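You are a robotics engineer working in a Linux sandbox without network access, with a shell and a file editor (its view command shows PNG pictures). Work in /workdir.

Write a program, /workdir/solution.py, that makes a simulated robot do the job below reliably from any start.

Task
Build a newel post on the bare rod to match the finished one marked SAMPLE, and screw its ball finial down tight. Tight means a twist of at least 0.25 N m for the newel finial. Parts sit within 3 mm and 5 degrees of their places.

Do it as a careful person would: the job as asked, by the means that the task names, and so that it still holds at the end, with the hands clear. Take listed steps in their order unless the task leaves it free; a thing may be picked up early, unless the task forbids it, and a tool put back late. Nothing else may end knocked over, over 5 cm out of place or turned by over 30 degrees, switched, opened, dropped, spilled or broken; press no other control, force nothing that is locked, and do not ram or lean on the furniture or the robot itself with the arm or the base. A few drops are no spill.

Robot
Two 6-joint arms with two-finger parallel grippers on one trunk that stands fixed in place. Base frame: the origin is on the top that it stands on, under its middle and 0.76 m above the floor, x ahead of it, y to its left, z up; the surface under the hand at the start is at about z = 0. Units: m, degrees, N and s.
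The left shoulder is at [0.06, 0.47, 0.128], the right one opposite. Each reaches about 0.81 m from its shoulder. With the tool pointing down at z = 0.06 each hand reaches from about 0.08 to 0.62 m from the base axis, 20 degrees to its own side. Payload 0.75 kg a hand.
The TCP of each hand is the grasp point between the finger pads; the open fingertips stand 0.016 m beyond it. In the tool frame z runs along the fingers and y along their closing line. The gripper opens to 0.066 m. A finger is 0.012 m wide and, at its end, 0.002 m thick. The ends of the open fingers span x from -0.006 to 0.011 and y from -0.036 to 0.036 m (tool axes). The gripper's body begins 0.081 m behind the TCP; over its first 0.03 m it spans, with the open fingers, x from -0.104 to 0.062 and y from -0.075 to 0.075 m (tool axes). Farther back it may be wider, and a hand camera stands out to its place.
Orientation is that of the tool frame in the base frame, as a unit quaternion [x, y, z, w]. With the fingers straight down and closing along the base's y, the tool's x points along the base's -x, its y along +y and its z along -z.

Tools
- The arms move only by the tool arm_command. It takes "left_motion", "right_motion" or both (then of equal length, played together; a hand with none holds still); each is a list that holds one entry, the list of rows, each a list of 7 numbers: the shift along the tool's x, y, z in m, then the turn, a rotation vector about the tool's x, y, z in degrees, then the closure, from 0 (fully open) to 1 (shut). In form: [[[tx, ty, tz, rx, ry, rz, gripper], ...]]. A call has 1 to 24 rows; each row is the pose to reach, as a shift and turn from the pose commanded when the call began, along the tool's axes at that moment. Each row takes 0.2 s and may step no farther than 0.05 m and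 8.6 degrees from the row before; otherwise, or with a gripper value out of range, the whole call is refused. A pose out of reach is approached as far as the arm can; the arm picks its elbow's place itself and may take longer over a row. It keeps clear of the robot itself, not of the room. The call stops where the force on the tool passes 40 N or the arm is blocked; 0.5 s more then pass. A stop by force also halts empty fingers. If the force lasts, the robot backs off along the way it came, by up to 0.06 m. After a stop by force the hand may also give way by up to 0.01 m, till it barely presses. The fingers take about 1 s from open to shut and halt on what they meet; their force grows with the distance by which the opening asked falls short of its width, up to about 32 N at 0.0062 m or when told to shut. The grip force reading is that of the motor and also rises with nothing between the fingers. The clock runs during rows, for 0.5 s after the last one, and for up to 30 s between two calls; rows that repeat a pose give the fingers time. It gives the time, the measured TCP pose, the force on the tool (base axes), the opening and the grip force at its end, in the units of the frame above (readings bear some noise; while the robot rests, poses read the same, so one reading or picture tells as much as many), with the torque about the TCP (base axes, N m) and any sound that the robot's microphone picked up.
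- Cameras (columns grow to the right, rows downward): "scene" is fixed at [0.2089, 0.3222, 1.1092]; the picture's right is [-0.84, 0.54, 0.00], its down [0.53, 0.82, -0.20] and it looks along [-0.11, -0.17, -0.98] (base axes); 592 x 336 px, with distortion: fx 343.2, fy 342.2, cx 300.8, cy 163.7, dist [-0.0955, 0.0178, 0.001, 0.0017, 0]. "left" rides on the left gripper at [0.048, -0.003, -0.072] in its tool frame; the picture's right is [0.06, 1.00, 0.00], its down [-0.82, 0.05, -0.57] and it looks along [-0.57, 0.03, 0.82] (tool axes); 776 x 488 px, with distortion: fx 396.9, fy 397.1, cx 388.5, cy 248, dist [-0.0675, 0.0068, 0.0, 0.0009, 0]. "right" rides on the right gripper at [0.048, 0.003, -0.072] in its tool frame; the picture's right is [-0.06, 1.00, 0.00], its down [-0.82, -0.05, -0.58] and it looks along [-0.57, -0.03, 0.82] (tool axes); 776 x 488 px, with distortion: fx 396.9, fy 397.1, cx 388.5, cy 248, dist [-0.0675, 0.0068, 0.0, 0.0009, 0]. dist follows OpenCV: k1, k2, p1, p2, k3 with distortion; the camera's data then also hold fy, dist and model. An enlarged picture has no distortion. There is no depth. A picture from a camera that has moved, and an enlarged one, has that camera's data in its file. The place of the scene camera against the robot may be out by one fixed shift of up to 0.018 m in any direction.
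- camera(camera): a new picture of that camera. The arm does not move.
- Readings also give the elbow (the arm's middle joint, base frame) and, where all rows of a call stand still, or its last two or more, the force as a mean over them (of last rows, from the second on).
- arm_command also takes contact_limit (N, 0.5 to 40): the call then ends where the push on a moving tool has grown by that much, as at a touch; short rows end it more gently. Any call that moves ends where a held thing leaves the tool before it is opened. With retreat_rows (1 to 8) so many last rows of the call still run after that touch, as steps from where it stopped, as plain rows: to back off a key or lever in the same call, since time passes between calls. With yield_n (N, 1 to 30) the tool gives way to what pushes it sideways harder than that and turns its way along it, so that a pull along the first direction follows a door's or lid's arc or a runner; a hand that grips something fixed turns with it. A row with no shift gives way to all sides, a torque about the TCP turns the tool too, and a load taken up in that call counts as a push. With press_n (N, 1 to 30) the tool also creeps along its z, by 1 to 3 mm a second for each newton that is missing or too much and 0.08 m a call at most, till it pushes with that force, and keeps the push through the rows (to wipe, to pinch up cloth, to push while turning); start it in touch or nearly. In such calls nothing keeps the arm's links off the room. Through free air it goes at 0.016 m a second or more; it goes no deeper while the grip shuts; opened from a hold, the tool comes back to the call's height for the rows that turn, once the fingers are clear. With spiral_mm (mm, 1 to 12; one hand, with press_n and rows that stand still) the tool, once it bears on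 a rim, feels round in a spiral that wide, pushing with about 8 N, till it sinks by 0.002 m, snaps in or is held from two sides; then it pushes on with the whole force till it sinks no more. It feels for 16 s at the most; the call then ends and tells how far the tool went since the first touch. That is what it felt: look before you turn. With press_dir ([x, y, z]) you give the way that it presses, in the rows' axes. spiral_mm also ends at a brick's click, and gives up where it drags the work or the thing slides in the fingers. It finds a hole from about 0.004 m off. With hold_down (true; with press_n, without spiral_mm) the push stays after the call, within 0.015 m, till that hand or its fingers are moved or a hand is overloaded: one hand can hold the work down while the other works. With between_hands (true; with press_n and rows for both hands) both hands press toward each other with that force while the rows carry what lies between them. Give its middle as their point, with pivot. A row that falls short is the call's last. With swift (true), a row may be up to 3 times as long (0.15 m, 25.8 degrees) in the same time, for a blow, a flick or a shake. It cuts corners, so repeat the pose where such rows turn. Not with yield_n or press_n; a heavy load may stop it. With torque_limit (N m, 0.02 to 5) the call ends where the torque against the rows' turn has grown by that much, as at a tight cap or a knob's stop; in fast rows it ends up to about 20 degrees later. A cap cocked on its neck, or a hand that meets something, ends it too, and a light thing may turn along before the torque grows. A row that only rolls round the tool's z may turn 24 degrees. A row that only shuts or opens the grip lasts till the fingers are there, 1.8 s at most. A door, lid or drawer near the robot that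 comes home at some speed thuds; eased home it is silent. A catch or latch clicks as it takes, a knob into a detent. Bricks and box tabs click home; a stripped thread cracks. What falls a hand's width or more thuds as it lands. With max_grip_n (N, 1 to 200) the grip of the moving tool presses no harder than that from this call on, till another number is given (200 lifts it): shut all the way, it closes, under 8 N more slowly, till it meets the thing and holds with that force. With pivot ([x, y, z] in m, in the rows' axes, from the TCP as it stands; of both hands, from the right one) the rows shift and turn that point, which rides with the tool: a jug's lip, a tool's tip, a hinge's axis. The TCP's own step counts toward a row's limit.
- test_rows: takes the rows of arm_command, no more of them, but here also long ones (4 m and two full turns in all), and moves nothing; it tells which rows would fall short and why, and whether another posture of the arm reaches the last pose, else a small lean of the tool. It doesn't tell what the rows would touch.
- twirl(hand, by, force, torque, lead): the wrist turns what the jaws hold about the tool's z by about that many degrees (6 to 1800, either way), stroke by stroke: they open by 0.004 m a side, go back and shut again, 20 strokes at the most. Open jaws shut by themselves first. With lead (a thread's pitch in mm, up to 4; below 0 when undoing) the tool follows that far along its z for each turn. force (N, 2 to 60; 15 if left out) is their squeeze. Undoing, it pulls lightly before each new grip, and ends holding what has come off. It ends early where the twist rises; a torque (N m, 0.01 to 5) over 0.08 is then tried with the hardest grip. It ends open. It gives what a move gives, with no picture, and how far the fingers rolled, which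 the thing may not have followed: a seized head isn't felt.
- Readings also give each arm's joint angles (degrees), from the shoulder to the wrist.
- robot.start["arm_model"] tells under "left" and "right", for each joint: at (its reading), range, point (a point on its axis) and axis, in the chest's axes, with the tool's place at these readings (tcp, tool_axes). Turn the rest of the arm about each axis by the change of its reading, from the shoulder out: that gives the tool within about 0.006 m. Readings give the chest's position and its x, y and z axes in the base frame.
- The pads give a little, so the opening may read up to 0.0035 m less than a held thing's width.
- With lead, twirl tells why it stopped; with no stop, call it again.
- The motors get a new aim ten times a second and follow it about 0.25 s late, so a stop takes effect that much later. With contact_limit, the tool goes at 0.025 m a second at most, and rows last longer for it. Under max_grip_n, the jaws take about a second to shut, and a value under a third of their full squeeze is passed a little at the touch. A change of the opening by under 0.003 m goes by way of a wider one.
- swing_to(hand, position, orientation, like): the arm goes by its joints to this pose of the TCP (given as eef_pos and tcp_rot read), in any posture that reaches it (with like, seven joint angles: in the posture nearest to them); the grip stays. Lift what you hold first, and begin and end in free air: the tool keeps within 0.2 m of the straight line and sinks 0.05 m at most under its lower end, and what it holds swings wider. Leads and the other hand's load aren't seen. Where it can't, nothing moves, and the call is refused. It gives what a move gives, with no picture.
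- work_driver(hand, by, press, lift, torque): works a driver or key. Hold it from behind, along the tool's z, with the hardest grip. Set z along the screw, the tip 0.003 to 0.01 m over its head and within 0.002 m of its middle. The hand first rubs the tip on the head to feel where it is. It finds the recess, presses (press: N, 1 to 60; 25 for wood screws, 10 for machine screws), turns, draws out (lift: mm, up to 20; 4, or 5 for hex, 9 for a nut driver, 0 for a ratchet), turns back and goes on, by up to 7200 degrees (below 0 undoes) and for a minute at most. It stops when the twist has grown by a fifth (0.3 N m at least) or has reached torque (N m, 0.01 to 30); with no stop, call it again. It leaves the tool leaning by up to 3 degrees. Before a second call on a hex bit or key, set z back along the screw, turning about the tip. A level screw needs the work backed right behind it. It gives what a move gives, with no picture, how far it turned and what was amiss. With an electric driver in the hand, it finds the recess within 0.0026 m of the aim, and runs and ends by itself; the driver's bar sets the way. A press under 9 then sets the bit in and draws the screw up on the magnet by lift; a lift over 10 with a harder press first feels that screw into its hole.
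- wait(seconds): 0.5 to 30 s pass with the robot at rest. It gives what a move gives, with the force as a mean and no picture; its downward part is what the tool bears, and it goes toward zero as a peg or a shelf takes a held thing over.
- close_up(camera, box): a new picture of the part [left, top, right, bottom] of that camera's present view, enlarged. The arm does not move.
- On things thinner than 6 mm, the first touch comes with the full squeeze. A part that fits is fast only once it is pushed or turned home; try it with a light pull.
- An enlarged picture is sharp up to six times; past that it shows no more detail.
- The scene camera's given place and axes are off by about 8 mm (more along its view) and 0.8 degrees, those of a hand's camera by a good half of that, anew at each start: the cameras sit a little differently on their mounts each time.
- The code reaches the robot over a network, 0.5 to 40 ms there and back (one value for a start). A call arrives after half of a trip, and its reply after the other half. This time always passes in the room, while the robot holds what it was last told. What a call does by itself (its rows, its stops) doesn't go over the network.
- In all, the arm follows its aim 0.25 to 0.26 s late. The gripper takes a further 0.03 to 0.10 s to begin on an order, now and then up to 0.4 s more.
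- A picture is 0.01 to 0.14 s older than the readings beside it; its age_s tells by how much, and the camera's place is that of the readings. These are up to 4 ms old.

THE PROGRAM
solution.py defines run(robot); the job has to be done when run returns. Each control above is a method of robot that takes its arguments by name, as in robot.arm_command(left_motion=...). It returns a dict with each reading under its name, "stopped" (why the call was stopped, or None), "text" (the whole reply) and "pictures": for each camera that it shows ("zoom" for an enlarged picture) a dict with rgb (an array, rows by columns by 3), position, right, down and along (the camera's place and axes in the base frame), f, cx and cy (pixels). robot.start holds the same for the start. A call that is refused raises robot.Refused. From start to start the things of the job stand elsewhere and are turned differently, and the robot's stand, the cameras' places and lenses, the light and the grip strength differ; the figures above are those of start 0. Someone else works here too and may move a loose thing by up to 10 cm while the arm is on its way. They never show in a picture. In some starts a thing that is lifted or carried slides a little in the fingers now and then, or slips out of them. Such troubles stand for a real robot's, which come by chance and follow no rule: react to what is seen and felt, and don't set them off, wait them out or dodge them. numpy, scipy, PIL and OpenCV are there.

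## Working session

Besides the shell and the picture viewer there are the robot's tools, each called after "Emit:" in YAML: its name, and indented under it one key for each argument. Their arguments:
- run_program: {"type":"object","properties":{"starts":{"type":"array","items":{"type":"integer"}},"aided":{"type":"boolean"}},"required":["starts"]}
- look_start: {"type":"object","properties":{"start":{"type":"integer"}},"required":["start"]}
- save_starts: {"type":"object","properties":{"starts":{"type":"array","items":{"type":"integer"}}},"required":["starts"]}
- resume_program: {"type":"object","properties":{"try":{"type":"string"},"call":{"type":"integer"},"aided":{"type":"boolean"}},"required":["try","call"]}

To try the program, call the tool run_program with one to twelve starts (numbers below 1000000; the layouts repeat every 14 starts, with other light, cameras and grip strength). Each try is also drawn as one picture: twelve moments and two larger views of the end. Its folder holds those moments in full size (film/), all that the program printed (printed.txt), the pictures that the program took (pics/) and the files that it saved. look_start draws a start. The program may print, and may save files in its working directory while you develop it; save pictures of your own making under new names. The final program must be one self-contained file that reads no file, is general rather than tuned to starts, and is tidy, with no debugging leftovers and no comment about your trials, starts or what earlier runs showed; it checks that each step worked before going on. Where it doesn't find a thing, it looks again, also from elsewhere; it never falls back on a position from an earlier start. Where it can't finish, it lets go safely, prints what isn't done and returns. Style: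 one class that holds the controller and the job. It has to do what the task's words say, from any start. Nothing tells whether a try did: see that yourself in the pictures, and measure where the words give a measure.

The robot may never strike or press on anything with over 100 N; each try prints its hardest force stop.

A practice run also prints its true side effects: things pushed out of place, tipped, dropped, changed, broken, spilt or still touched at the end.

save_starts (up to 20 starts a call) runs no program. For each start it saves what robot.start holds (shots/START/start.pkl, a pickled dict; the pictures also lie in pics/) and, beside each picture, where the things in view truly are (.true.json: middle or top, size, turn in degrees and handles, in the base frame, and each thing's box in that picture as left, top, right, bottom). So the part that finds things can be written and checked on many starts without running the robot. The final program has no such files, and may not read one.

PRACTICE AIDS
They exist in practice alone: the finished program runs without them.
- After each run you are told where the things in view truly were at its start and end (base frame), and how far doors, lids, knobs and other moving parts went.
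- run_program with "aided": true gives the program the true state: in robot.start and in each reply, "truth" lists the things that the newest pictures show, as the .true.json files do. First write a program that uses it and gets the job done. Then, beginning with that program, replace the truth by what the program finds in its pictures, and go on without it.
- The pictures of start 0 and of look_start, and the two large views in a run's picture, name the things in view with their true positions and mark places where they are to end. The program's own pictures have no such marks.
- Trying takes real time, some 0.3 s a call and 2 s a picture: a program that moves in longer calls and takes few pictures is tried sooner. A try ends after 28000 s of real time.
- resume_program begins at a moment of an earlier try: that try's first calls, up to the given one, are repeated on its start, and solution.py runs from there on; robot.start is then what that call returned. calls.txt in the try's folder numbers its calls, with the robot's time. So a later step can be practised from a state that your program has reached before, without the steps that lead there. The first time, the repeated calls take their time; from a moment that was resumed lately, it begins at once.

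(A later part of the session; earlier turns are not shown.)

```bash
cd /workdir && cat src/d_job.py; cat dev/devbase.py dev/ed.py dev/e13.py mk.sh dev/tl.sh dev/ld.py dev/t_watch.py
```

```text
    # ------------------------------------------------------------ finding things

    def find_posts(self):
        """Look over the bench until the sample, known by its label, and the bare rod are found."""
        for arm in self.arms:
            self.rise(arm, CLEAR_HEIGHT)
        for (x, y), arm in itertools.product(SEARCH_SPOTS, self.arms):
            spot = np.array([x, arm.side * y, 0])
            view = self.look_down(arm, spot, 0.48, 35, 35)
            label = find_label(view, spot, 0.25)
            for plate in find_plates(view, spot, 0.25):
                if label is not None and np.linalg.norm(plate.position - label) < 0.09:
                    self.sample = plate.position * [1, 1, 0]
                elif self.sample is None or np.linalg.norm(plate.position - self.sample) > 0.12:
                    self.rod = plate.position * [1, 1, 0]
            if self.rod is not None and self.sample is not None:
                return
        raise RuntimeError("the sample and the bare rod weren't both found")

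    def read_sample(self, arm):
        for azimuth in (20, 40, 0, 60):
            view = self.look_across(arm, self.sample, -arm.side * azimuth)
            for plate in find_plates(view, self.sample, 0.12)[:1]:
                order, support = fit_sample(view, plate)
                if support > 0.55:
                    self.order, self.sample = order, plate.position * [1, 1, 0]
                    return
        raise RuntimeError("the order of the sample's parts couldn't be made out")

    def sight_post(self, arm, view):
        """Find the plate and the rod in a view, where they were or near there. Says whether it did."""
        fit = arm.post and fit_post(view, arm.post.position, turn("z", bearing(arm.post.axes[:, 0])), self.stack, 0.5)
        if not is_post(fit):
            fit = find_post(view, self.rod, 0.13, self.stack, 0.5)
        if fit:
            arm.post, self.rod = fit, fit.position * [1, 1, 0]
        return bool(fit)

    def sight_tip(self, arm, azimuth, lean):
        """Measure the rod's tip from close to where the hand will be when it threads a part."""
        for change in (0, 25, -25):
            tools = [leaning_tool(azimuth + change + more, lean) for more in fan(10, 60)]
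            self.go_to_first(arm, ((self.rod + height * UP - 0.03 * heading(tool_angles(tool)[0]), tool)
                                   for height in (0.28, 0.31) for tool in tools), 0.015)
            before = self.rod
            if self.sight_post(arm, self.look(arm)) and np.linalg.norm(self.rod - before) < 0.025:
                return
        raise RuntimeError("the rod's tip isn't to be seen from above")

    def watch_post(self, arm, azimuth):
        """Put the arm where it sees the post from the side, about along this bearing."""
        for change in (0, 20, -20, 40):
            before = self.rod
            if (self.sight_post(arm, self.look_across(arm, self.rod, azimuth + change))
                    and np.linalg.norm(self.rod - before) < 0.025):
                return
        raise RuntimeError("the post isn't to be seen from the side")

    def check_loose(self, view):
        """Forget the parts that aren't where they were, of those that the view takes in."""
        for name, place in list(self.loose.items()):
            part = PARTS[name]
            rim = circle_edges(place + part.grip * UP, part.radius, 12)[:, :3]
            if is_visible(view, project(view, rim)).all() and locate_part(view, part, place)[0] < FAINT:
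                del self.loose[name]

    def survey(self, name):
        """Look over the loose parts until the named one is found, and the others if they show."""
        side = -np.sign(self.sample[1])
        spots = [np.array([x, sign * y, 0]) for sign in (side, -side) for x, y in SEARCH_SPOTS]
        if self.loose:
            spots.insert(0, np.mean(list(self.loose.values()), axis=0) * [1, 1, 0])
        evidence = dict.fromkeys(self.loose, PLAIN)

        def unsure():
            return [other for other in self.order
                    if other not in self.stack and (other not in self.loose or evidence[other] < PLAIN)]

        for count, spot in enumerate(spots):
            view = self.look_down(self.nearest_arm(spot), spot, 0.38, 40, 35 + 45 * (count % 2))
            self.check_loose(view)
            if unsure():
                taken = [self.rod, self.sample, *(self.loose[other] for other in self.loose if other not in unsure())]
                for other, (strength, place) in find_parts(view, unsure(), spot, 0.2, taken).items():
                    if other not in self.loose or strength > evidence[other]:
                        evidence[other], self.loose[other] = strength, place
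            if not unsure() or (name in self.loose and count >= 2):
                return
        raise RuntimeError(f"the {name} wasn't found standing anywhere")

    # ------------------------------------------------------------ planning the grip

    def grip_pose(self, name, foot, tool):
        """The TCP's pose that holds a standing part, with the fingertips just off the ground."""
        tips = np.array([[-0.005, 0, 0.016], [0.010, 0, 0.016]]) - PINCH
        height = max(PARTS[name].grip, 0.001 - (tips @ tool[2]).min())
        return foot + height * UP - tool @ PINCH, tool

    def opening_for(self, name):
        return min(2 * PARTS[name].radius + 0.016, FULL_OPENING)

    def plan_azimuth(self, arm, name):
        """The way the fingers point while they take the part down the rod."""
        def merit(azimuth):
            tool = leaning_tool(azimuth, THREADING_LEAN)
            room = min(self.room(arm, self.grip_pose(name, self.rod + height * UP, tool), self.opening_for(name), "post")
                       for height in np.linspace(top_of(self.stack) + 0.008, ROD_TOP + 0.03, 5))
            return min(room, 0.015) - 0.0001 * abs(azimuth - favourite)

        favourite = bearing(self.rod - arm.shoulder) - arm.side * 55
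        return max(favourite + np.array(fan(5, 150)), key=merit)

    def plan_grip(self, arm, name, azimuth):
        """The tool's axes for picking a part up: with room, and as like those at the rod as can be."""
        at_rod = inverse_kinematics(arm, *self.grip_pose(name, self.rod + ROD_TOP * UP, leaning_tool(azimuth, THREADING_LEAN)))
        if at_rod is None:
            raise RuntimeError(f"the {arm.hand} arm doesn't reach the rod")
        plans = []
        for lean, way in itertools.product((THREADING_LEAN, 40, 35, 30, 25, 15, 5), range(0, 360, 5)):
            point, tool = self.grip_pose(name, self.loose[name], leaning_tool(way, lean))
            room = self.room(arm, (point, tool), self.opening_for(name), name)
            if room > 0.002 and all(self.room(arm, (point + height * UP, tool), but=name) > 0.015 for height in (0.1, 0.2)):
                effort = np.abs(inverse_kinematics(arm, point, tool) - at_rod)[3:].max()
                plans.append((min(room, 0.014) - 0.00002 * effort + 0.00012 * lean, tool))
        if not plans:
            raise RuntimeError(f"there is no room to take hold of the {name}")
        return max(plans, key=lambda plan: plan[0])[1]

    # ------------------------------------------------------------ picking a part up

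    def pick(self, arm, name, tool):
        """Come down on the part, looking again on the way, and lift it."""
        part = PARTS[name]
        arm.closure = 1 - self.opening_for(name) / FULL_OPENING
        self.travel(arm, *self.grip_pose(name, self.loose[name] + 0.16 * UP, tool))
        for height, step, search, depth in ((0.1, 0.03, 0.025, 0.016), (0.045, 0.015, 0.006, 0.008),
                                            (0.02, 0.007, 0.003, 0.005), (0, 0.004, 0.003, 0.004)):
            point, _ = self.grip_pose(name, self.loose[name] + height * UP, tool)
            self.move(arm, point, tool, step)
            if self.pose(arm)[0][2] > point[2] + 0.005 + 0.1 * height:
                raise RuntimeError(f"the hand met something on its way down to the {name}")
            view = self.look(arm)
            fit = fit_part(view, part, self.loose[name], search, depth)
            if fit.support < 0.5 or colour_match(view, part, fit.position) < 0.5:
                del self.loose[name]
                raise RuntimeError(f"the {name} isn't where it was")
            self.loose[name] = fit.position
            if self.room(arm, self.grip_pose(name, fit.position, tool), but=name) < -0.002:
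                raise RuntimeError(f"the {name} stands too close to something for this grip")
        self.settle(arm, *self.grip_pose(name, self.loose[name], tool), 0.0015)
        width = self.set_jaws(arm, 0)
        if abs(width + 0.001 - 2 * part.radius) > 0.005:
            raise RuntimeError(f"the jaws closed to {1000 * width:.0f} mm on the {name}")
        foot = fit_part(self.look(arm), part, self.loose.pop(name), 0.004, 0.004).position
        arm.held = SimpleNamespace(name=name, width=width, home=self.pose(arm), threaded=False)
        self.hold_at(arm, foot, np.eye(3))
        self.doubt_sag(arm, 0.1)
        self.rise(arm, foot[2] + 0.18)

    def held_pose(self, arm):
        tcp, tool = self.pose(arm)
        return tcp + tool @ arm.held.position, tool @ arm.held.axes

    def hold_at(self, arm, foot, axes):
        """Take note that the held part has this pose now."""
        tcp, tool = self.pose(arm)
        arm.held.position, arm.held.axes = tool.T @ (foot - tcp), tool.T @ axes

    def carrying_pose(self, arm, foot, azimuth):
        """The TCP's pose that puts the held part upright with its foot at this point."""
        axis = arm.held.axes[:, 2]
        across = unit(np.array([0.0, 1.0, 0.0]) - axis * axis[1])
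        tool = turn("z", azimuth) @ np.stack([np.cross(axis, across), -across, axis])
        return foot - tool @ arm.held.position, tool

    # ------------------------------------------------------------ putting it on the rod

    def watch_held(self, arm, slide, tilt, tip_shows=True):
        """Have the other hand's camera measure the held part against the rod's tip. Says whether it could."""
        watcher, part = self.other(arm), PARTS[arm.held.name]
        foot, axes = self.held_pose(arm)
        view = self.look_closely(watcher, watcher.post.tip + 0.02 * UP, 0.065)
        if tip_shows:
            tip = fit_tip(view, watcher.post.tip, self.stack)
            if tip.support > 0.5:
                watcher.post.tip = tip.position
        expected = watcher.post.tip + foot - arm.post.tip
        fit = fit_from_side(view, part, expected, axes, slide, tilt)
        if fit.support < 0.35:
            return False
        toward, *seen = side_axes(view, expected)
        tool = self.pose(arm)[1]
        forward = np.stack([heading(tool_angles(tool)[0]), UP], 1)
        shift = forward @ np.linalg.solve(seen @ forward, seen @ (fit.position - expected))
        spin = to_rotvec(fit.axes @ axes.T) @ toward * (tool[:, 1] @ toward) * tool[:, 1]
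        self.hold_at(arm, foot + shift, from_rotvec(spin) @ axes)
        return True

    def thread(self, arm, azimuth):
        """Bring the held part over the rod and feel it onto the tip."""
        watcher, tip = self.other(arm), arm.post.tip
        entry, push = (0.002, 0.008) if arm.held.name == FINIAL else (0.008, 0.013)
        self.travel(arm, *self.carrying_pose(arm, tip + 0.04 * UP, azimuth))
        before = watcher.post.position
        if not self.sight_post(watcher, self.look(watcher)) or np.linalg.norm(watcher.post.position - before) > 0.005:
            raise RuntimeError("the plate isn't where it was")
        self.move(arm, *self.carrying_pose(arm, tip + 0.025 * UP, azimuth), 0.005)
        self.watch_held(arm, 0.014, 14)
        for nudge in (0, 0.002, -0.002, 0.004, -0.004):
            target = tip + nudge * heading(azimuth + 90)
            self.move(arm, *self.carrying_pose(arm, target + 0.012 * UP, azimuth), 0.005)
            self.watch_held(arm, 0.006, 6)
            self.settle(arm, *self.carrying_pose(arm, target + 0.005 * UP, azimuth))
            self.move(arm, *self.carrying_pose(arm, target - push * UP, azimuth), 0.002, free=False)
            seen = self.watch_held(arm, 0.005, 4, tip_shows=False)
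            foot = self.held_pose(arm)[0]
            if tip[2] - foot[2] > entry and (seen or arm.held.name != FINIAL):
                arm.held.threaded, arm.post.tip = True, np.array([*foot[:2], tip[2]])
                return
            self.move(arm, *self.carrying_pose(arm, target + 0.016 * UP, azimuth), 0.005)
        raise RuntimeError(f"the {arm.held.name} didn't go onto the rod")

    def on_rod(self, arm, height):
        """The point on the rod at this height over the bench."""
        return arm.post.tip + (height - ROD_TOP) * UP

    def slide_down(self, arm, height, azimuth):
        """Take the threaded part down to this height, or as far as there is room for the hand."""
        start = self.held_pose(arm)[0][2] - self.on_rod(arm, 0)[2]
        for level in np.linspace(start, height, int(abs(start - height) / 0.035) + 2)[1:]:
            foot = self.on_rod(arm, level)
            self.move(arm, *self.carrying_pose(arm, foot, azimuth), 0.005, free=False)
            if self.held_pose(arm)[0][2] > foot[2] + 0.008:
                raise RuntimeError(f"the {arm.held.name} stuck on the rod")

    def pivot_held(self, arm, lean):
        """With the part on the rod and the grip eased, lean the fingers further about their pads."""
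        tcp, tool = self.pose(arm)
        foot, _ = self.held_pose(arm)
        azimuth, start = tool_angles(tool)
        pads = foot + UP * np.clip((tcp + tool @ PINCH - foot)[2], 0, PARTS[arm.held.name].height)
        pinch = tool.T @ (pads - tcp)
        self.set_jaws(arm, 0, 5)
        tools = [leaning_tool(azimuth, angle) for angle in np.linspace(start, lean, int(abs(lean - start) / 1.5) + 2)]
        self.follow(arm, [(pads - axes @ pinch, axes) for axes in tools[1:]], free=False)
        self.set_jaws(arm, 0)
        self.hold_at(arm, foot, np.eye(3))

    def lower(self, arm, azimuth):
        """Take the threaded part down to its seat, with the fingers leaning so that the rod passes the hand."""
        seat = top_of(self.stack)
        point, tool = self.carrying_pose(arm, self.on_rod(arm, seat), azimuth)
        if gap_to_posts(HAND_BODY @ tool.T + point, [(*arm.post.tip[:2], ROD_RADIUS, arm.post.tip[2])]) < 0.005:
            self.slide_down(arm, ROD_TOP - PARTS[arm.held.name].height - 0.008, azimuth)
            self.pivot_held(arm, THREADING_LEAN + 1)
        self.slide_down(arm, seat, azimuth)

    def free_hand(self, arm):
        """Let go of what the hand holds, on the rod or else where it came from, and back away."""
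        held = arm.held
        if held and not held.threaded:
            point, tool = held.home
            self.rise(arm, point[2] + 0.16)
            self.travel(arm, point + 0.16 * UP, tool)
            self.move(arm, point + 0.02 * UP, tool, 0.015)
            self.move(arm, point, tool, 0.003, free=False)
            self.loose[held.name] = self.held_pose(arm)[0]
        self.set_jaws(arm, self.opening_for(held.name) if held else FULL_OPENING)
        arm.held = None
        self.doubt_sag(arm, 0.1)
        point, tool = self.pose(arm)
        if held and held.threaded:
            self.move(arm, point - 0.06 * tool[:, 2], tool, 0.008)
        arm.closure = 0.0
        self.rise(arm, 0.27)

    def height_on_rod(self, watcher, name):
        """How far the part sits above its seat, as seen from the side; None if it isn't there."""
        part = PARTS[name]
        seat = watcher.post.position + top_of(self.stack) * watcher.post.axes[:, 2]
        view = self.look_closely(watcher, seat + part.grip * UP, 0.065)
        fit = fit_from_side(view, part, seat + 0.005 * UP, np.eye(3), 0.01, 0)
        if fit.support < 0.5 or colour_match(view, part, fit.position) < 0.5:
            return None
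        return fit.position[2] - seat[2]

    def is_fitted(self, watcher, name, azimuth):
        """Whether the part rests on its seat, or the finial on the rod's tip."""
        for change in (0, 25, -25):
            self.watch_post(watcher, azimuth + change)
            height = self.height_on_rod(watcher, name)
            if height is not None and height < (0.0125 if name == FINIAL else 0.003):
                return True
        return False

    def fit(self, name):
        """Put the next part on the rod, starting over whenever something goes amiss."""
        for _ in range(ATTEMPTS):
            self.survey(name)
            arm = self.nearest_arm(self.loose[name])
            azimuth = self.plan_azimuth(arm, name)
            watcher, sideways = self.other(arm), azimuth + arm.side * 90
            try:
                tool = self.plan_grip(arm, name, azimuth)
                self.watch_post(watcher, sideways)
                self.sight_tip(arm, azimuth, tool_angles(tool)[1])
                self.pick(arm, name, tool)
                self.thread(arm, azimuth)
                if name != FINIAL:
                    self.lower(arm, azimuth)
            except RuntimeError as trouble:
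                print(f"Setback: {trouble}.")
            self.free_hand(arm)
            if name not in self.loose and self.is_fitted(watcher, name, sideways):
                self.stack.append(name)
                return
        raise RuntimeError(f"the {name} couldn't be fitted")

    # ------------------------------------------------------------ the job

    def build(self):
        self.find_posts()
        reader = self.nearest_arm(self.sample)
        self.calibrate(reader)
        self.read_sample(reader)
        self.calibrate(self.other(reader))
        for name in self.order:
            self.fit(name)

import pickle, time, inspect, traceback, os
np.set_printoptions(precision=1,suppress=True,linewidth=200)
def who(): return '>'.join(f.function for f in inspect.stack(0)[::-1] if f.function in STEPS)
STEPS=('find_posts calibrate read_sample survey watch_post sight_tip pick thread lower free_hand is_fitted height_on_rod watch_held pivot_held travel settle rise set_jaws tighten centre_on_ball stroke park').split()
class Dev(NewelBuilder):
    def __init__(s,robot,state=None):
        global DEV; DEV=s; s.n=0; s.jf=open('joints.log','w'); s.lf=open('dev.log','w'); s.tr={}; s.t0=time.time()
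        if state is None: super().__init__(robot)
        else:
            s.__dict__.update(state); s.robot=robot; robot.start={**s.start0,**{k:v for k,v in robot.start.items() if k not in('pictures',)}}
        s.upd(robot.start)
    def checkpoint(s,tag):
        d={k:v for k,v in vars(s).items() if k not in ('jf','lf','robot','t0','last')}; d['start0']=getattr(s,'start0',s.robot.start)
        d['readings']={k:v for k,v in s.readings.items() if k!='pictures'}
        pickle.dump(d,open('state_%03d_%s.pkl'%(s.n,tag.replace(' ','_')),'wb'))
    def upd(s,r):
        for t in r.get('truth') or []:
            if t['name'].startswith('newel'):
                n=t['name'][6:]; old=s.tr.get(n); s.tr[n]=t
                if old and (np.linalg.norm(np.subtract(old['centre'],t['centre']))>.0025 or abs(old['tilt']-t['tilt'])>2) and not any(a.held and a.held.name==n for a in s.arms): s.log('MOVED',n,old['centre'],'->',t['centre'],'tilt',t['tilt'],'yaw',t['yaw'])
    def log(s,*a): print(s.n,*a,file=s.lf,flush=True)
    def call(s,control,**k):
        try: r=super().call(control,**k)
        finally: s.n+=1
        s.upd(r); s.last=r
        if 'left_eef_pos' in r and control not in ('camera','close_up'):
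            h=k.get('hand') or ('right' if 'right_motion' in k else 'left')
            a=s.arms[h=='right']; p,R=s.pose(a)
            extra=[l for l in r['text'].split('\n') if not l.startswith(('t:','left_','right_','chest','left joints','right joints'))]
            s.log(who(),h[0],'t',r['t'],'p',p*1000,'az %.0f lean %.1f'%tool_angles(R),'F',r[h+'_contact_force'],'Mz',r[h+'_moment'][2],'w %.1f'%(1000*r[h+'_gripper_width']),r[h+'_finger_force'],{x:y for x,y in k.items() if x not in ('left_motion','right_motion','position','orientation','like','hand')} or '',' | '.join(extra))
        return r
    def send(s,arm,poses,**o):
        q0=s.joints(arm); r=super().send(arm,poses,**o); c=inverse_kinematics(arm,*arm.command)
        if c is not None: print(s.n,arm.hand[0],s.readings['t'],int(bool(r)),len(poses),*np.round(np.r_[q0,c,s.joints(arm)],3),file=s.jf,flush=True)
        return r
    def calibrated(s,arm,picture):
        v=super().calibrated(arm,picture); d={k:x for k,x in vars(v).items() if k not in ('gradient','rgb','fields')}
        d['png']=cv2.imencode('.png',np.clip(v.rgb*0.6,0,255).astype(np.uint8))[1]; d['truth']=dict(s.tr); d['stack']=list(s.stack); d['hand']=arm.hand; d['tool']=s.pose(arm)
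        s.vn='%03d_%s'%(s.n,who().replace('>','-')); pickle.dump(d,open('view_%s.pkl'%s.vn,'wb')); return v
    def show(s,*names):
        s.call('camera',camera='scene')
        s.log('TRUTH',*[(n,s.tr[n]['centre'],s.tr[n]['tilt'],s.tr[n]['yaw']) for n in names if n in s.tr])
    def watch_held(s,arm,*a,**k):
        f0,a0=s.held_pose(arm); r=super().watch_held(arm,*a,**k); f,A=s.held_pose(arm); n=arm.held.name
        tr=''
        if n in s.tr and 'foot plate' in s.tr: tr=(np.r_[s.tr[n]['centre'][:2],s.tr[n]['foot_top_z'][0]]-np.r_[s.tr['foot plate']['centre'][:2],ROD_TOP])*1000,s.tr[n]['tilt']
        s.log('WATCH',r,'corr',(f-f0)*1000,to_rotvec(A@a0.T),'foot-tip',(f-arm.post.tip)*1000,'tilt %.1f'%np.degrees(np.arccos(A[2,2])),'true',tr); return r
    def fit(s,name):
        s.checkpoint(name); s.log('=====',name,'real %.0f'%(time.time()-s.t0)); super().fit(name)
    def calibrate_joints(s,arm,*a):
        r=super().calibrate_joints(arm,*a); s.log('CAL',r,arm.offsets,arm.mount_twist,arm.mount*1000,s.rod*1000); return r
    def plan_grip(s,arm,name,az):
        t=super().plan_grip(arm,name,az); s.log('PLAN',name,'rod az %.0f'%az,'grip %.0f %.0f'%tool_angles(t),'room %.1f'%(1000*s.room(arm,s.grip_pose(name,s.loose[name],t),s.opening_for(name),name))); return t
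    def survey(s,name):
        super().survey(name); s.log('LOOSE',{n:(np.round(p*1000).astype(int).tolist(),int(1000*np.linalg.norm(p[:2]-s.tr[n]['centre'][:2])) if n in s.tr else '') for n,p in s.loose.items()})

def traced(name,fmt):
    f=globals()[name]
    def g(*a):
        r=f(*a); DEV.log(name,fmt(r,a))
        pickle.dump([x for x in a[1:]],open('args_%s_%s.pkl'%(DEV.vn,name),'wb'))
        return r
    globals()[name]=g
traced('fit_part',lambda f,a:'%s %.2f col %.1f'%(f.position*1000,f.support,colour_match(a[0],a[1],f.position)))
traced('fit_post',lambda f,a:'%s tip %s yaw %.1f %.2f %.2f'%(f.position*1000,f.tip*1000,bearing(f.axes[:,0]),f.support,f.rod_support))
traced('fit_tip',lambda f,a:'%s %.2f'%((f.position-a[1])*1000,f.support))
traced('fit_from_side',lambda f,a:'%s %s %.2f col %.1f'%((f.position-a[2])*1000,to_rotvec(f.axes@a[3].T),f.support,colour_match(a[0],a[1],f.position)))
traced('fit_sample',lambda f,a:'%s %.2f'%(f[0]==list(PARTS) or f[0],f[1]))
traced('find_plates',lambda r,a:[(f.position*1000,round(f.support,2)) for f in r])
traced('find_label',lambda r,a:r)
_print=print
def print(*a,**k):
    _print(*a,**k)
    if 'file' not in k: DEV.log('PRINT',*a)
def sub(f,*pairs):
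    f='/workdir/'+f; s=open(f).read()
    for a,b in zip(pairs[::2],pairs[1::2]):
        assert s.count(a)==1,(s.count(a),a)
        s=s.replace(a,b)
    open(f,'w').write(s)
def between(f,a,b,new):
    f='/workdir/'+f; s=open(f).read(); i=s.index(a); j=s.index(b,i+1) if b else len(s)
    open(f,'w').write(s[:i]+new+s[j:])
A,B,C,D='src/a_head.py','src/b_vision.py','src/c_ctrl.py','src/d_job.py'
def run(robot):
    d=Dev(robot)
    try: d.build()
    except RuntimeError as e: print('FAILED',e); d.log(traceback.format_exc())
    d.checkpoint('end'); d.show(*PARTS,'foot plate'); print('real %.0f'%(time.time()-d.t0))
#!/bin/bash
cd /workdir
if [ -n "$1" ]; then cat src/[a-y]*.py dev/devbase.py $1 > solution.py; else cat src/*.py > solution.py; fi
python3 -m py_compile solution.py
#!/bin/bash
# tl.sh RUNDIR [from] [to]: compact log
awk -v a=${2:-0} -v b=${3:-9999} '$1>=a && $1<=b' /workdir/runs/$1/dev.log | grep -v "travel [lr] t" | cut -c1-${W:-190}
import sys,glob,pickle
exec(open('/workdir/src/a_head.py').read()+open('/workdir/src/b_vision.py').read())
np.set_printoptions(precision=1,suppress=True,linewidth=170)
def lv(f):
    d=pickle.load(open(f,'rb')); v=SimpleNamespace(**d)
    v.rgb=cv2.imdecode(d['png'],1).astype(np.float32)/0.6
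    sm=cv2.GaussianBlur(v.rgb,(0,0),0.9); v.gradient=[cv2.Sobel(sm,-1,*o,ksize=3)/8 for o in ((1,0),(0,1))]
    v.fields={}
    return v
def bgr(v,S=1): return cv2.resize(np.clip(v.rgb[:,:,::-1]*.9,0,255).astype(np.uint8),None,fx=S,fy=S,interpolation=cv2.INTER_CUBIC)
def draw(im,view,edges,fit=None,S=1):
    u=project(view,edges[:,:3])
    for i,a in enumerate(u):
        c=(0,255,0) if fit is None or len(fit.confirmed)!=len(u) or fit.confirmed[i] else ((0,0,255) if fit.visible[i] else (255,0,0))
        cv2.circle(im,(int((a[0]+.5)*S),int((a[1]+.5)*S)),1,c,-1)
def tile(ims,cols,out='/workdir/v.png'):
    H=max(i.shape[0] for i in ims);W=max(i.shape[1] for i in ims); R=-(-len(ims)//cols)
    M=np.zeros((R*H,cols*W,3),np.uint8)
    for k,i in enumerate(ims): M[k//cols*H:k//cols*H+i.shape[0],k%cols*W:k%cols*W+i.shape[1]]=i
    cv2.imwrite(out,M)
exec(open('/workdir/dev/ld.py').read())
import os
def load(f):
    a=pickle.load(open(f,'rb')); return lv(f.replace('args_','view_').replace('_fit_from_side','')),a
if __name__=='__main__':
  ims=[]
  for p in sys.argv[1:]:
    for f in sorted(glob.glob('/workdir/runs/'+p+'*_fit_from_side.pkl')):
        v,a=load(f); name=[n for n in PARTS if PARTS[n].height==a[0].height and abs(PARTS[n].radius-a[0].radius)<.001][0]; a[0]=PARTS[name]
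        fit=fit_from_side(v,*a); im=bgr(v)
        draw(im,v,placed(part_edges(a[0],(v.position-fit.position)@fit.axes,.0015),fit.position,fit.axes),fit)
        im=im[::-1,::-1].copy(); cv2.putText(im,'%s %.2f'%(os.path.basename(f)[5:8],fit.support),(5,20),0,.7,(0,255,255),2); ims.append(im)
  print(ims[0].shape); tile(ims,3)
```

```bash
cd /workdir && ls runs | tail -12; for d in runs/020*; do echo $d; ls $d | grep -v -e view_ -e args_; tail -3 $d/calls.txt | cut -c1-200; grep -e ===== -e PRINT -e PLAN $d/dev.log | cut -c1-160; done; du -sh runs; df -h . | tail -1
```

```text
016_start16
016_start17
016_start20
016_start22
016_start23
016_start24
017_start1
017_start2
018_start17
019_start1
020_start1
020_start2
runs/020_start1
calls.txt
dev.log
film
film.png
joints.log
pics
printed.txt
solution.py
state_023_foot_cover.pkl
state_078_tube.pkl
state_142_collar.pkl
state_242_urn.pkl
state_285_bead.pkl
state_359_end.pkl
358 565.9 s arm_command
359 567.8 s arm_command
360 567.9 s camera
23 ===== foot cover real 71
25 PLAN foot cover rod az -160 grip 0 40 room 15.2
78 ===== tube real 171
80 PLAN tube rod az -134 grip -115 44 room 20.0
89 PRINT Setback: the tube isn't where it was.
102 PLAN tube rod az -134 grip -140 44 room 18.0
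142 ===== collar real 276
144 PLAN collar rod az -134 grip 25 40 room 14.2
157 PRINT Setback: the left arm was stopped: stopped in row 5 (left hand): the force on the tool passed its limit at 40 N (the readings are from after the stop)
162 PLAN collar rod az -135 grip 15 35 room 15.2
175 PRINT Setback: the left arm was stopped: stopped in row 5 (left hand): the force on the tool passed its limit at 42 N (the readings are from after the stop)
180 PLAN collar rod az -135 grip 15 35 room 15.2
193 PRINT Setback: the left arm was stopped: stopped in row 5 (left hand): the force on the tool passed its limit at 40 N (the readings are from after the stop)
198 PLAN collar rod az -135 grip 15 35 room 15.5
242 ===== urn real 480
244 PLAN urn rod az -134 grip -100 44 room 17.6
285 ===== bead real 563
287 PLAN bead rod az -134 grip -115 44 room 20.3
297 PRINT Setback: the hand met something on its way down to the bead.
301 PLAN bead rod az -135 grip -115 44 room 22.1
311 PRINT Setback: the hand met something on its way down to the bead.
315 PLAN bead rod az -135 grip -115 44 room 22.0
327 PRINT Setback: the hand met something on its way down to the bead.
331 PLAN bead rod az -135 grip -115 44 room 21.8
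337 PRINT Setback: the hand met something on its way down to the bead.
341 PLAN bead rod az -135 grip -115 44 room 21.8
347 PRINT Setback: the hand met something on its way down to the bead.
351 PLAN bead rod az -135 grip -115 44 room 21.8
357 PRINT Setback: the hand met something on its way down to the bead.
359 PRINT FAILED the bead couldn't be fitted
    s.checkpoint(name); s.log('=====',name,'real %.0f'%(time.time()-s.t0)); super().fit(name)
360 PRINT real 708
runs/020_start2
calls.txt
dev.log
film
film.png
joints.log
pics
printed.txt
solution.py
state_021_foot_cover.pkl
state_076_tube.pkl
state_147_collar.pkl
state_313_urn.pkl
state_357_bead.pkl
state_433_end.pkl
432 660.5 s arm_command
433 662.4 s arm_command
434 662.4 s camera
21 ===== foot cover real 63
27 PLAN foot cover rod az -136 grip 5 40 room 14.1
76 ===== tube real 172
78 PLAN tube rod az -138 grip -125 44 room 18.6
97 PRINT Setback: the plate isn't where it was.
105 PLAN tube rod az -138 grip -125 44 room 16.1
147 ===== collar real 289
149 PLAN collar rod az -138 grip 25 40 room 15.1
159 PRINT Setback: the collar isn't where it was.
179 PLAN collar rod az -138 grip 15 40 room 16.2
240 PRINT Setback: the collar didn't go onto the rod.
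250 PLAN collar rod az -138 grip 15 44 room 15.4
263 PRINT Setback: the hand met something on its way down to the collar.
268 PLAN collar rod az -136 grip 5 35 room 15.2
313 ===== urn real 611
315 PLAN urn rod az -138 grip -100 44 room 18.2
357 ===== bead real 701
359 PLAN bead rod az -138 grip -120 44 room 17.9
369 PRINT Setback: the hand met something on its way down to the bead.
373 PLAN bead rod az -136 grip -120 44 room 19.8
383 PRINT Setback: the hand met something on its way down to the bead.
387 PLAN bead rod az -136 grip -120 44 room 19.6
397 PRINT Setback: the hand met something on its way down to the bead.
401 PLAN bead rod az -136 grip -120 44 room 19.6
411 PRINT Setback: the hand met something on its way down to the bead.
415 PLAN bead rod az -136 grip -120 44 room 19.3
421 PRINT Setback: the hand met something on its way down to the bead.
425 PLAN bead rod az -136 grip -120 44 room 19.3
431 PRINT Setback: the hand met something on its way down to the bead.
433 PRINT FAILED the bead couldn't be fitted
    s.checkpoint(name); s.log('=====',name,'real %.0f'%(time.time()-s.t0)); super().fit(name)
434 PRINT real 842
1.3G	runs
/dev/vda        252G  2.7G   79G   4% /
```

```bash
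cd /workdir && dev/tl.sh 020_start1 144 215; cat dev/t_pick.py; cat /tmp/a.py | head -40
```

```text
144 LOOSE {'collar': ([33, 289, 15], 4), 'urn': ([163, 205, 15], 5), 'bead': ([81, 224, 15], 4), 'neck ring': ([19, 168, 15], 4), 'finial': ([173, 119, 15], 5)}
144 PLAN collar rod az -134 grip 25 40 room 14.2
146 fit_post [156.3 -15.9   0.9] tip [156.6 -20.9 237.8] yaw 4.0 0.91 0.80
148 fit_post [144.  -12.4  -0. ] tip [144.6 -12.1 237. ] yaw 6.0 0.94 0.92
151 pick l t 255.5 p [ 25.1 285.6 130.7] az 25 lean 40.5 F [0.2, -1.1, 4.5] Mz -0.01 w 65.5 0.1  
152 fit_part [ 31.7 285.9  10.2] 0.93 col 1.0
153 pick l t 257.2 p [ 26.1 283.   72. ] az 25 lean 40.3 F [-1.6, -0.8, 4.8] Mz 0.09 w 65.5 0.1  
154 fit_part [ 34.5 286.8   1.4] 0.85 col 1.0
155 pick l t 259.0 p [ 29.1 282.8  38.8] az 25 lean 40.1 F [-2.0, -0.8, 6.0] Mz 0.13 w 65.5 0.2  
156 fit_part [ 34.  286.8   3.8] 0.82 col 1.0
157 pick l t 261.1 p [ 28.6 282.5  30. ] az 25 lean 40.2 F [-0.6, 1.8, 2.7] Mz -0.02 w 65.6 0.4  stops so far: 1, the hardest at 40 N | stopped in row 5 (left hand): the force on the tool pa
157 PRINT Setback: the left arm was stopped: stopped in row 5 (left hand): the force on the tool passed its limit at 40 N (the readings are from after the stop); the commanded pose is now th
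158 free_hand>set_jaws l t 262.5 p [ 28.6 282.5  30. ] az 25 lean 40.2 F [0.2, 1.2, 1.7] Mz -0.1 w 65.5 0.3 {'max_grip_n': 200} stops so far: 1, the hardest at 40 N
159 free_hand>rise l t 265.4 p [ 29.1 286.  272.4] az 25 lean 38.6 F [-1.2, -1.2, -7.9] Mz -0.07 w 65.5 0.1  stops so far: 1, the hardest at 40 N
162 LOOSE {'collar': ([34, 287, 4], 4), 'urn': ([163, 205, 15], 5), 'bead': ([81, 224, 15], 4), 'neck ring': ([19, 168, 15], 4), 'finial': ([173, 119, 15], 5)}
162 PLAN collar rod az -135 grip 15 35 room 15.2
164 fit_post [156.8 -17.5   0.8] tip [152.  -16.2 237.7] yaw 4.2 0.81 0.83
166 fit_post [144.5 -12.    0.3] tip [144.8 -11.6 237.3] yaw 6.0 0.94 0.89
169 pick l t 286.9 p [ 25.8 283.9 121.2] az 15 lean 34.9 F [-1.0, -0.2, 5.2] Mz -0.03 w 65.5 0.1  stops so far: 1, the hardest at 40 N
170 fit_part [ 31.5 285.7  10.1] 0.88 col 1.0
171 pick l t 288.7 p [ 24.9 283.3  72.4] az 15 lean 35.1 F [-0.8, -1.4, 5.2] Mz 0.03 w 65.5 0.1  stops so far: 1, the hardest at 40 N
172 fit_part [ 33.9 286.2   0.9] 0.76 col 1.0
173 pick l t 290.6 p [ 25.8 283.7  38. ] az 15 lean 35.0 F [-0.8, -0.5, 5.5] Mz 0.09 w 65.5 0.1  stops so far: 1, the hardest at 40 N
174 fit_part [ 33.5 286.2   4.1] 0.67 col 1.0
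175 pick l t 292.6 p [ 25.5 283.1  30.6] az 14 lean 35.1 F [-0.8, 0.2, 3.9] Mz -0.02 w 65.5 0.6  stops so far: 2, the hardest at 42 N | stopped in row 5 (left hand): the force on the tool pa
175 PRINT Setback: the left arm was stopped: stopped in row 5 (left hand): the force on the tool passed its limit at 42 N (the readings are from after the stop); the commanded pose is now th
176 free_hand>set_jaws l t 293.9 p [ 25.5 283.1  30.7] az 14 lean 35.1 F [0.5, 1.0, 1.1] Mz -0.1 w 65.6 0.3 {'max_grip_n': 200} stops so far: 2, the hardest at 42 N
177 free_hand>rise l t 296.9 p [ 25.4 284.5 271.1] az 14 lean 34.6 F [-1.5, -1.2, -8.1] Mz -0.09 w 65.5 0.0  stops so far: 2, the hardest at 42 N
180 LOOSE {'collar': ([33, 286, 4], 3), 'urn': ([163, 205, 15], 5), 'bead': ([81, 224, 15], 4), 'neck ring': ([19, 168, 15], 4), 'finial': ([173, 119, 15], 5)}
180 PLAN collar rod az -135 grip 15 35 room 15.2
182 fit_post [156.4 -16.8   0.8] tip [154.1 -17.8 237.8] yaw 4.1 0.90 0.82
184 fit_post [143.9 -11.7   0.4] tip [144.7 -11.8 237.4] yaw 6.0 0.94 0.89
187 pick l t 318.4 p [ 26.  283.  121.8] az 15 lean 34.9 F [0.1, -1.2, 5.4] Mz 0.01 w 65.5 0.0  stops so far: 2, the hardest at 42 N
188 fit_part [ 31.5 285.5  10.6] 0.88 col 1.0
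189 pick l t 320.1 p [ 24.6 284.   72.6] az 15 lean 34.9 F [-1.7, -0.8, 4.9] Mz 0.1 w 65.5 0.0  stops so far: 2, the hardest at 42 N
190 fit_part [ 34.1 286.3   1.2] 0.80 col 1.0
191 pick l t 322.1 p [ 27.4 283.8  38. ] az 15 lean 35.2 F [-1.0, 1.1, 5.2] Mz 0.04 w 65.5 0.1  stops so far: 2, the hardest at 42 N
192 fit_part [ 33.1 286.2   4.5] 0.67 col 1.0
193 pick l t 324.3 p [ 26.8 282.3  30.5] az 14 lean 35.4 F [-0.5, 1.4, 4.2] Mz -0.01 w 65.5 0.1  stops so far: 3, the hardest at 42 N | stopped in row 5 (left hand): the force on the tool pa
193 PRINT Setback: the left arm was stopped: stopped in row 5 (left hand): the force on the tool passed its limit at 40 N (the readings are from after the stop); the commanded pose is now th
194 free_hand>set_jaws l t 325.6 p [ 26.8 282.3  30.6] az 14 lean 35.4 F [-0.9, 1.2, 1.7] Mz -0.09 w 65.6 0.0 {'max_grip_n': 200} stops so far: 3, the hardest at 42 N
195 free_hand>rise l t 328.6 p [ 27.  283.6 272. ] az 14 lean 34.9 F [-0.5, -1.5, -7.1] Mz -0.11 w 65.5 0.1  stops so far: 3, the hardest at 42 N
198 LOOSE {'collar': ([33, 286, 4], 3), 'urn': ([163, 205, 15], 5), 'bead': ([81, 224, 15], 4), 'neck ring': ([19, 168, 15], 4), 'finial': ([173, 119, 15], 5)}
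198 PLAN collar rod az -135 grip 15 35 room 15.5
200 fit_post [156.7 -16.    0.7] tip [156.4 -20.4 237.6] yaw 4.1 0.91 0.83
202 fit_post [144.7 -12.2   0. ] tip [144.9 -11.9 237. ] yaw 6.0 0.93 0.89
205 pick l t 350.2 p [ 24.8 283.9 122. ] az 15 lean 34.8 F [-0.9, -0.8, 6.3] Mz -0.01 w 65.5 0.0  stops so far: 3, the hardest at 42 N
206 fit_part [ 31.7 285.9  10.1] 0.88 col 1.0
207 pick l t 351.9 p [ 25.7 283.2  71.8] az 15 lean 35.1 F [-1.7, -0.4, 7.1] Mz 0.12 w 65.5 0.1  stops so far: 3, the hardest at 42 N
208 fit_part [ 31.8 285.5  11.5] 0.78 col 1.0
209 pick l t 353.8 p [ 25.4 282.9  48. ] az 15 lean 35.2 F [-0.3, -2.0, 6.2] Mz 0.12 w 65.5 0.1  stops so far: 3, the hardest at 42 N
210 fit_part [ 31.3 285.9  14.5] 0.88 col 1.0
211 pick l t 355.7 p [ 23.5 283.6  31.2] az 15 lean 35.0 F [-1.1, -2.3, 5.7] Mz 0.1 w 65.5 0.1  stops so far: 3, the hardest at 42 N
212 fit_part [ 30.9 285.6  14.8] 0.96 col 1.0
213 pick>settle l t 356.9 p [ 23.3 282.4  33.6] az 15 lean 34.9 F [-0.1, 1.0, -8.8] Mz -0.1 w 65.5 0.0  stops so far: 3, the hardest at 42 N
214 pick>settle l t 357.6 p [ 23.8 284.   31.5] az 15 lean 35.0 F [-1.8, -1.5, 5.0] Mz -0.01 w 65.5 0.1  stops so far: 3, the hardest at 42 N
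215 pick>set_jaws l t 359.4 p [ 23.9 284.7  30.8] az 15 lean 35.0 F [-3.3, -2.2, 11.4] Mz 0.05 w 49.1 33.0 {'max_grip_n': 200} stops so far: 3, the hardest at 42 N
exec(open('/workdir/dev/ld.py').read())
import re,os,collections
from multiprocessing import Pool
cv2.setNumThreads(1)
def one(f):
    v=lv(f); rng=np.random.default_rng(1); p=v.tool[0]+v.tool[1]@PINCH
    name=min((n for n in PARTS if n in v.truth and v.truth[n]['centre'][2]<.07),key=lambda n:np.linalg.norm(np.array(v.truth[n]['centre'][:2])-p[:2]))
    z=v.truth[name]['foot_top_z'][0]; R=[]
    p=fit_part(v,PARTS[name],np.array([*p[:2],z]),.02,.006).position
    for k in range(3):
        g=np.array([*p[:2],z])+rng.uniform(-1,1,3)*[.003,.003,.003]
        fit=fit_part(v,PARTS[name],g,.006,.008); R.append([*fit.position*1000,fit.support])
    R=np.array(R); return f,name,np.ptp(R[:,:3],axis=0).max(),R[:,3].min(),np.median(R[:,2])-z*1000,v.position[2]-z
if __name__=='__main__':
    C=[f for pat in sys.argv[1:] for f in sorted(glob.glob('/workdir/runs/%s/view_*_pick.pkl'%pat))]
    res=Pool(2).map(one,C); G=collections.defaultdict(list)
    for r in res: G[r[1]].append(r[2:])
    for n,g in G.items():
        g=np.array(g); print('%-11s n %d spread>1: %d  sup mean %.2f min %.2f  dz %.1f sd %.1f'%(n,len(g),(g[:,0]>1).sum(),g[:,1].mean(),g[:,1].min(),g[:,2].mean(),g[:,2].std()))
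    print(*['%s %s %.1f %.2f;'%(r[0][14:-9],r[1],r[2],r[3]) for r in res if r[2]>1.5 or r[3]<.6][:14])
exec(open('/workdir/dev/ld.py').read())
arm=SimpleNamespace(sense=1,shoulder=np.array([.06,.47,.128]))
for r in ('020_start1','020_start2'):
    bad=[l.split()[0] for l in open(f'runs/{r}/dev.log') if 'out of reach' in l]
    for l in open(f'runs/{r}/joints.log'):
        w=l.split()
        if w[0] in bad or (w[1]=='l' and float(w[19])>155):
            c=np.array(w[11:17],float); q=np.array(w[17:23],float); out=[]
            for x in (q,c):
                p,R=forward_kinematics(arm,x); wr=p-.2*R[:,2]-arm.shoulder; b=HAND_BODY@R.T+p-arm.shoulder; d=p+R@[-.09,0,-.105]-arm.shoulder
                out.append('wrist r %.0f z %.0f d %.0f body r %.0f d405 %.0f %.0f'%(1e3*np.hypot(*wr[:2]),1e3*wr[2],1e3*np.linalg.norm(wr),1e3*np.hypot(*b[:,:2].T).min(),1e3*np.hypot(*d[:2]),1e3*d[2]))
            print(w[0],'BAD' if w[0] in bad else 'ok ',q,out[0],'| cmd',out[1])
```

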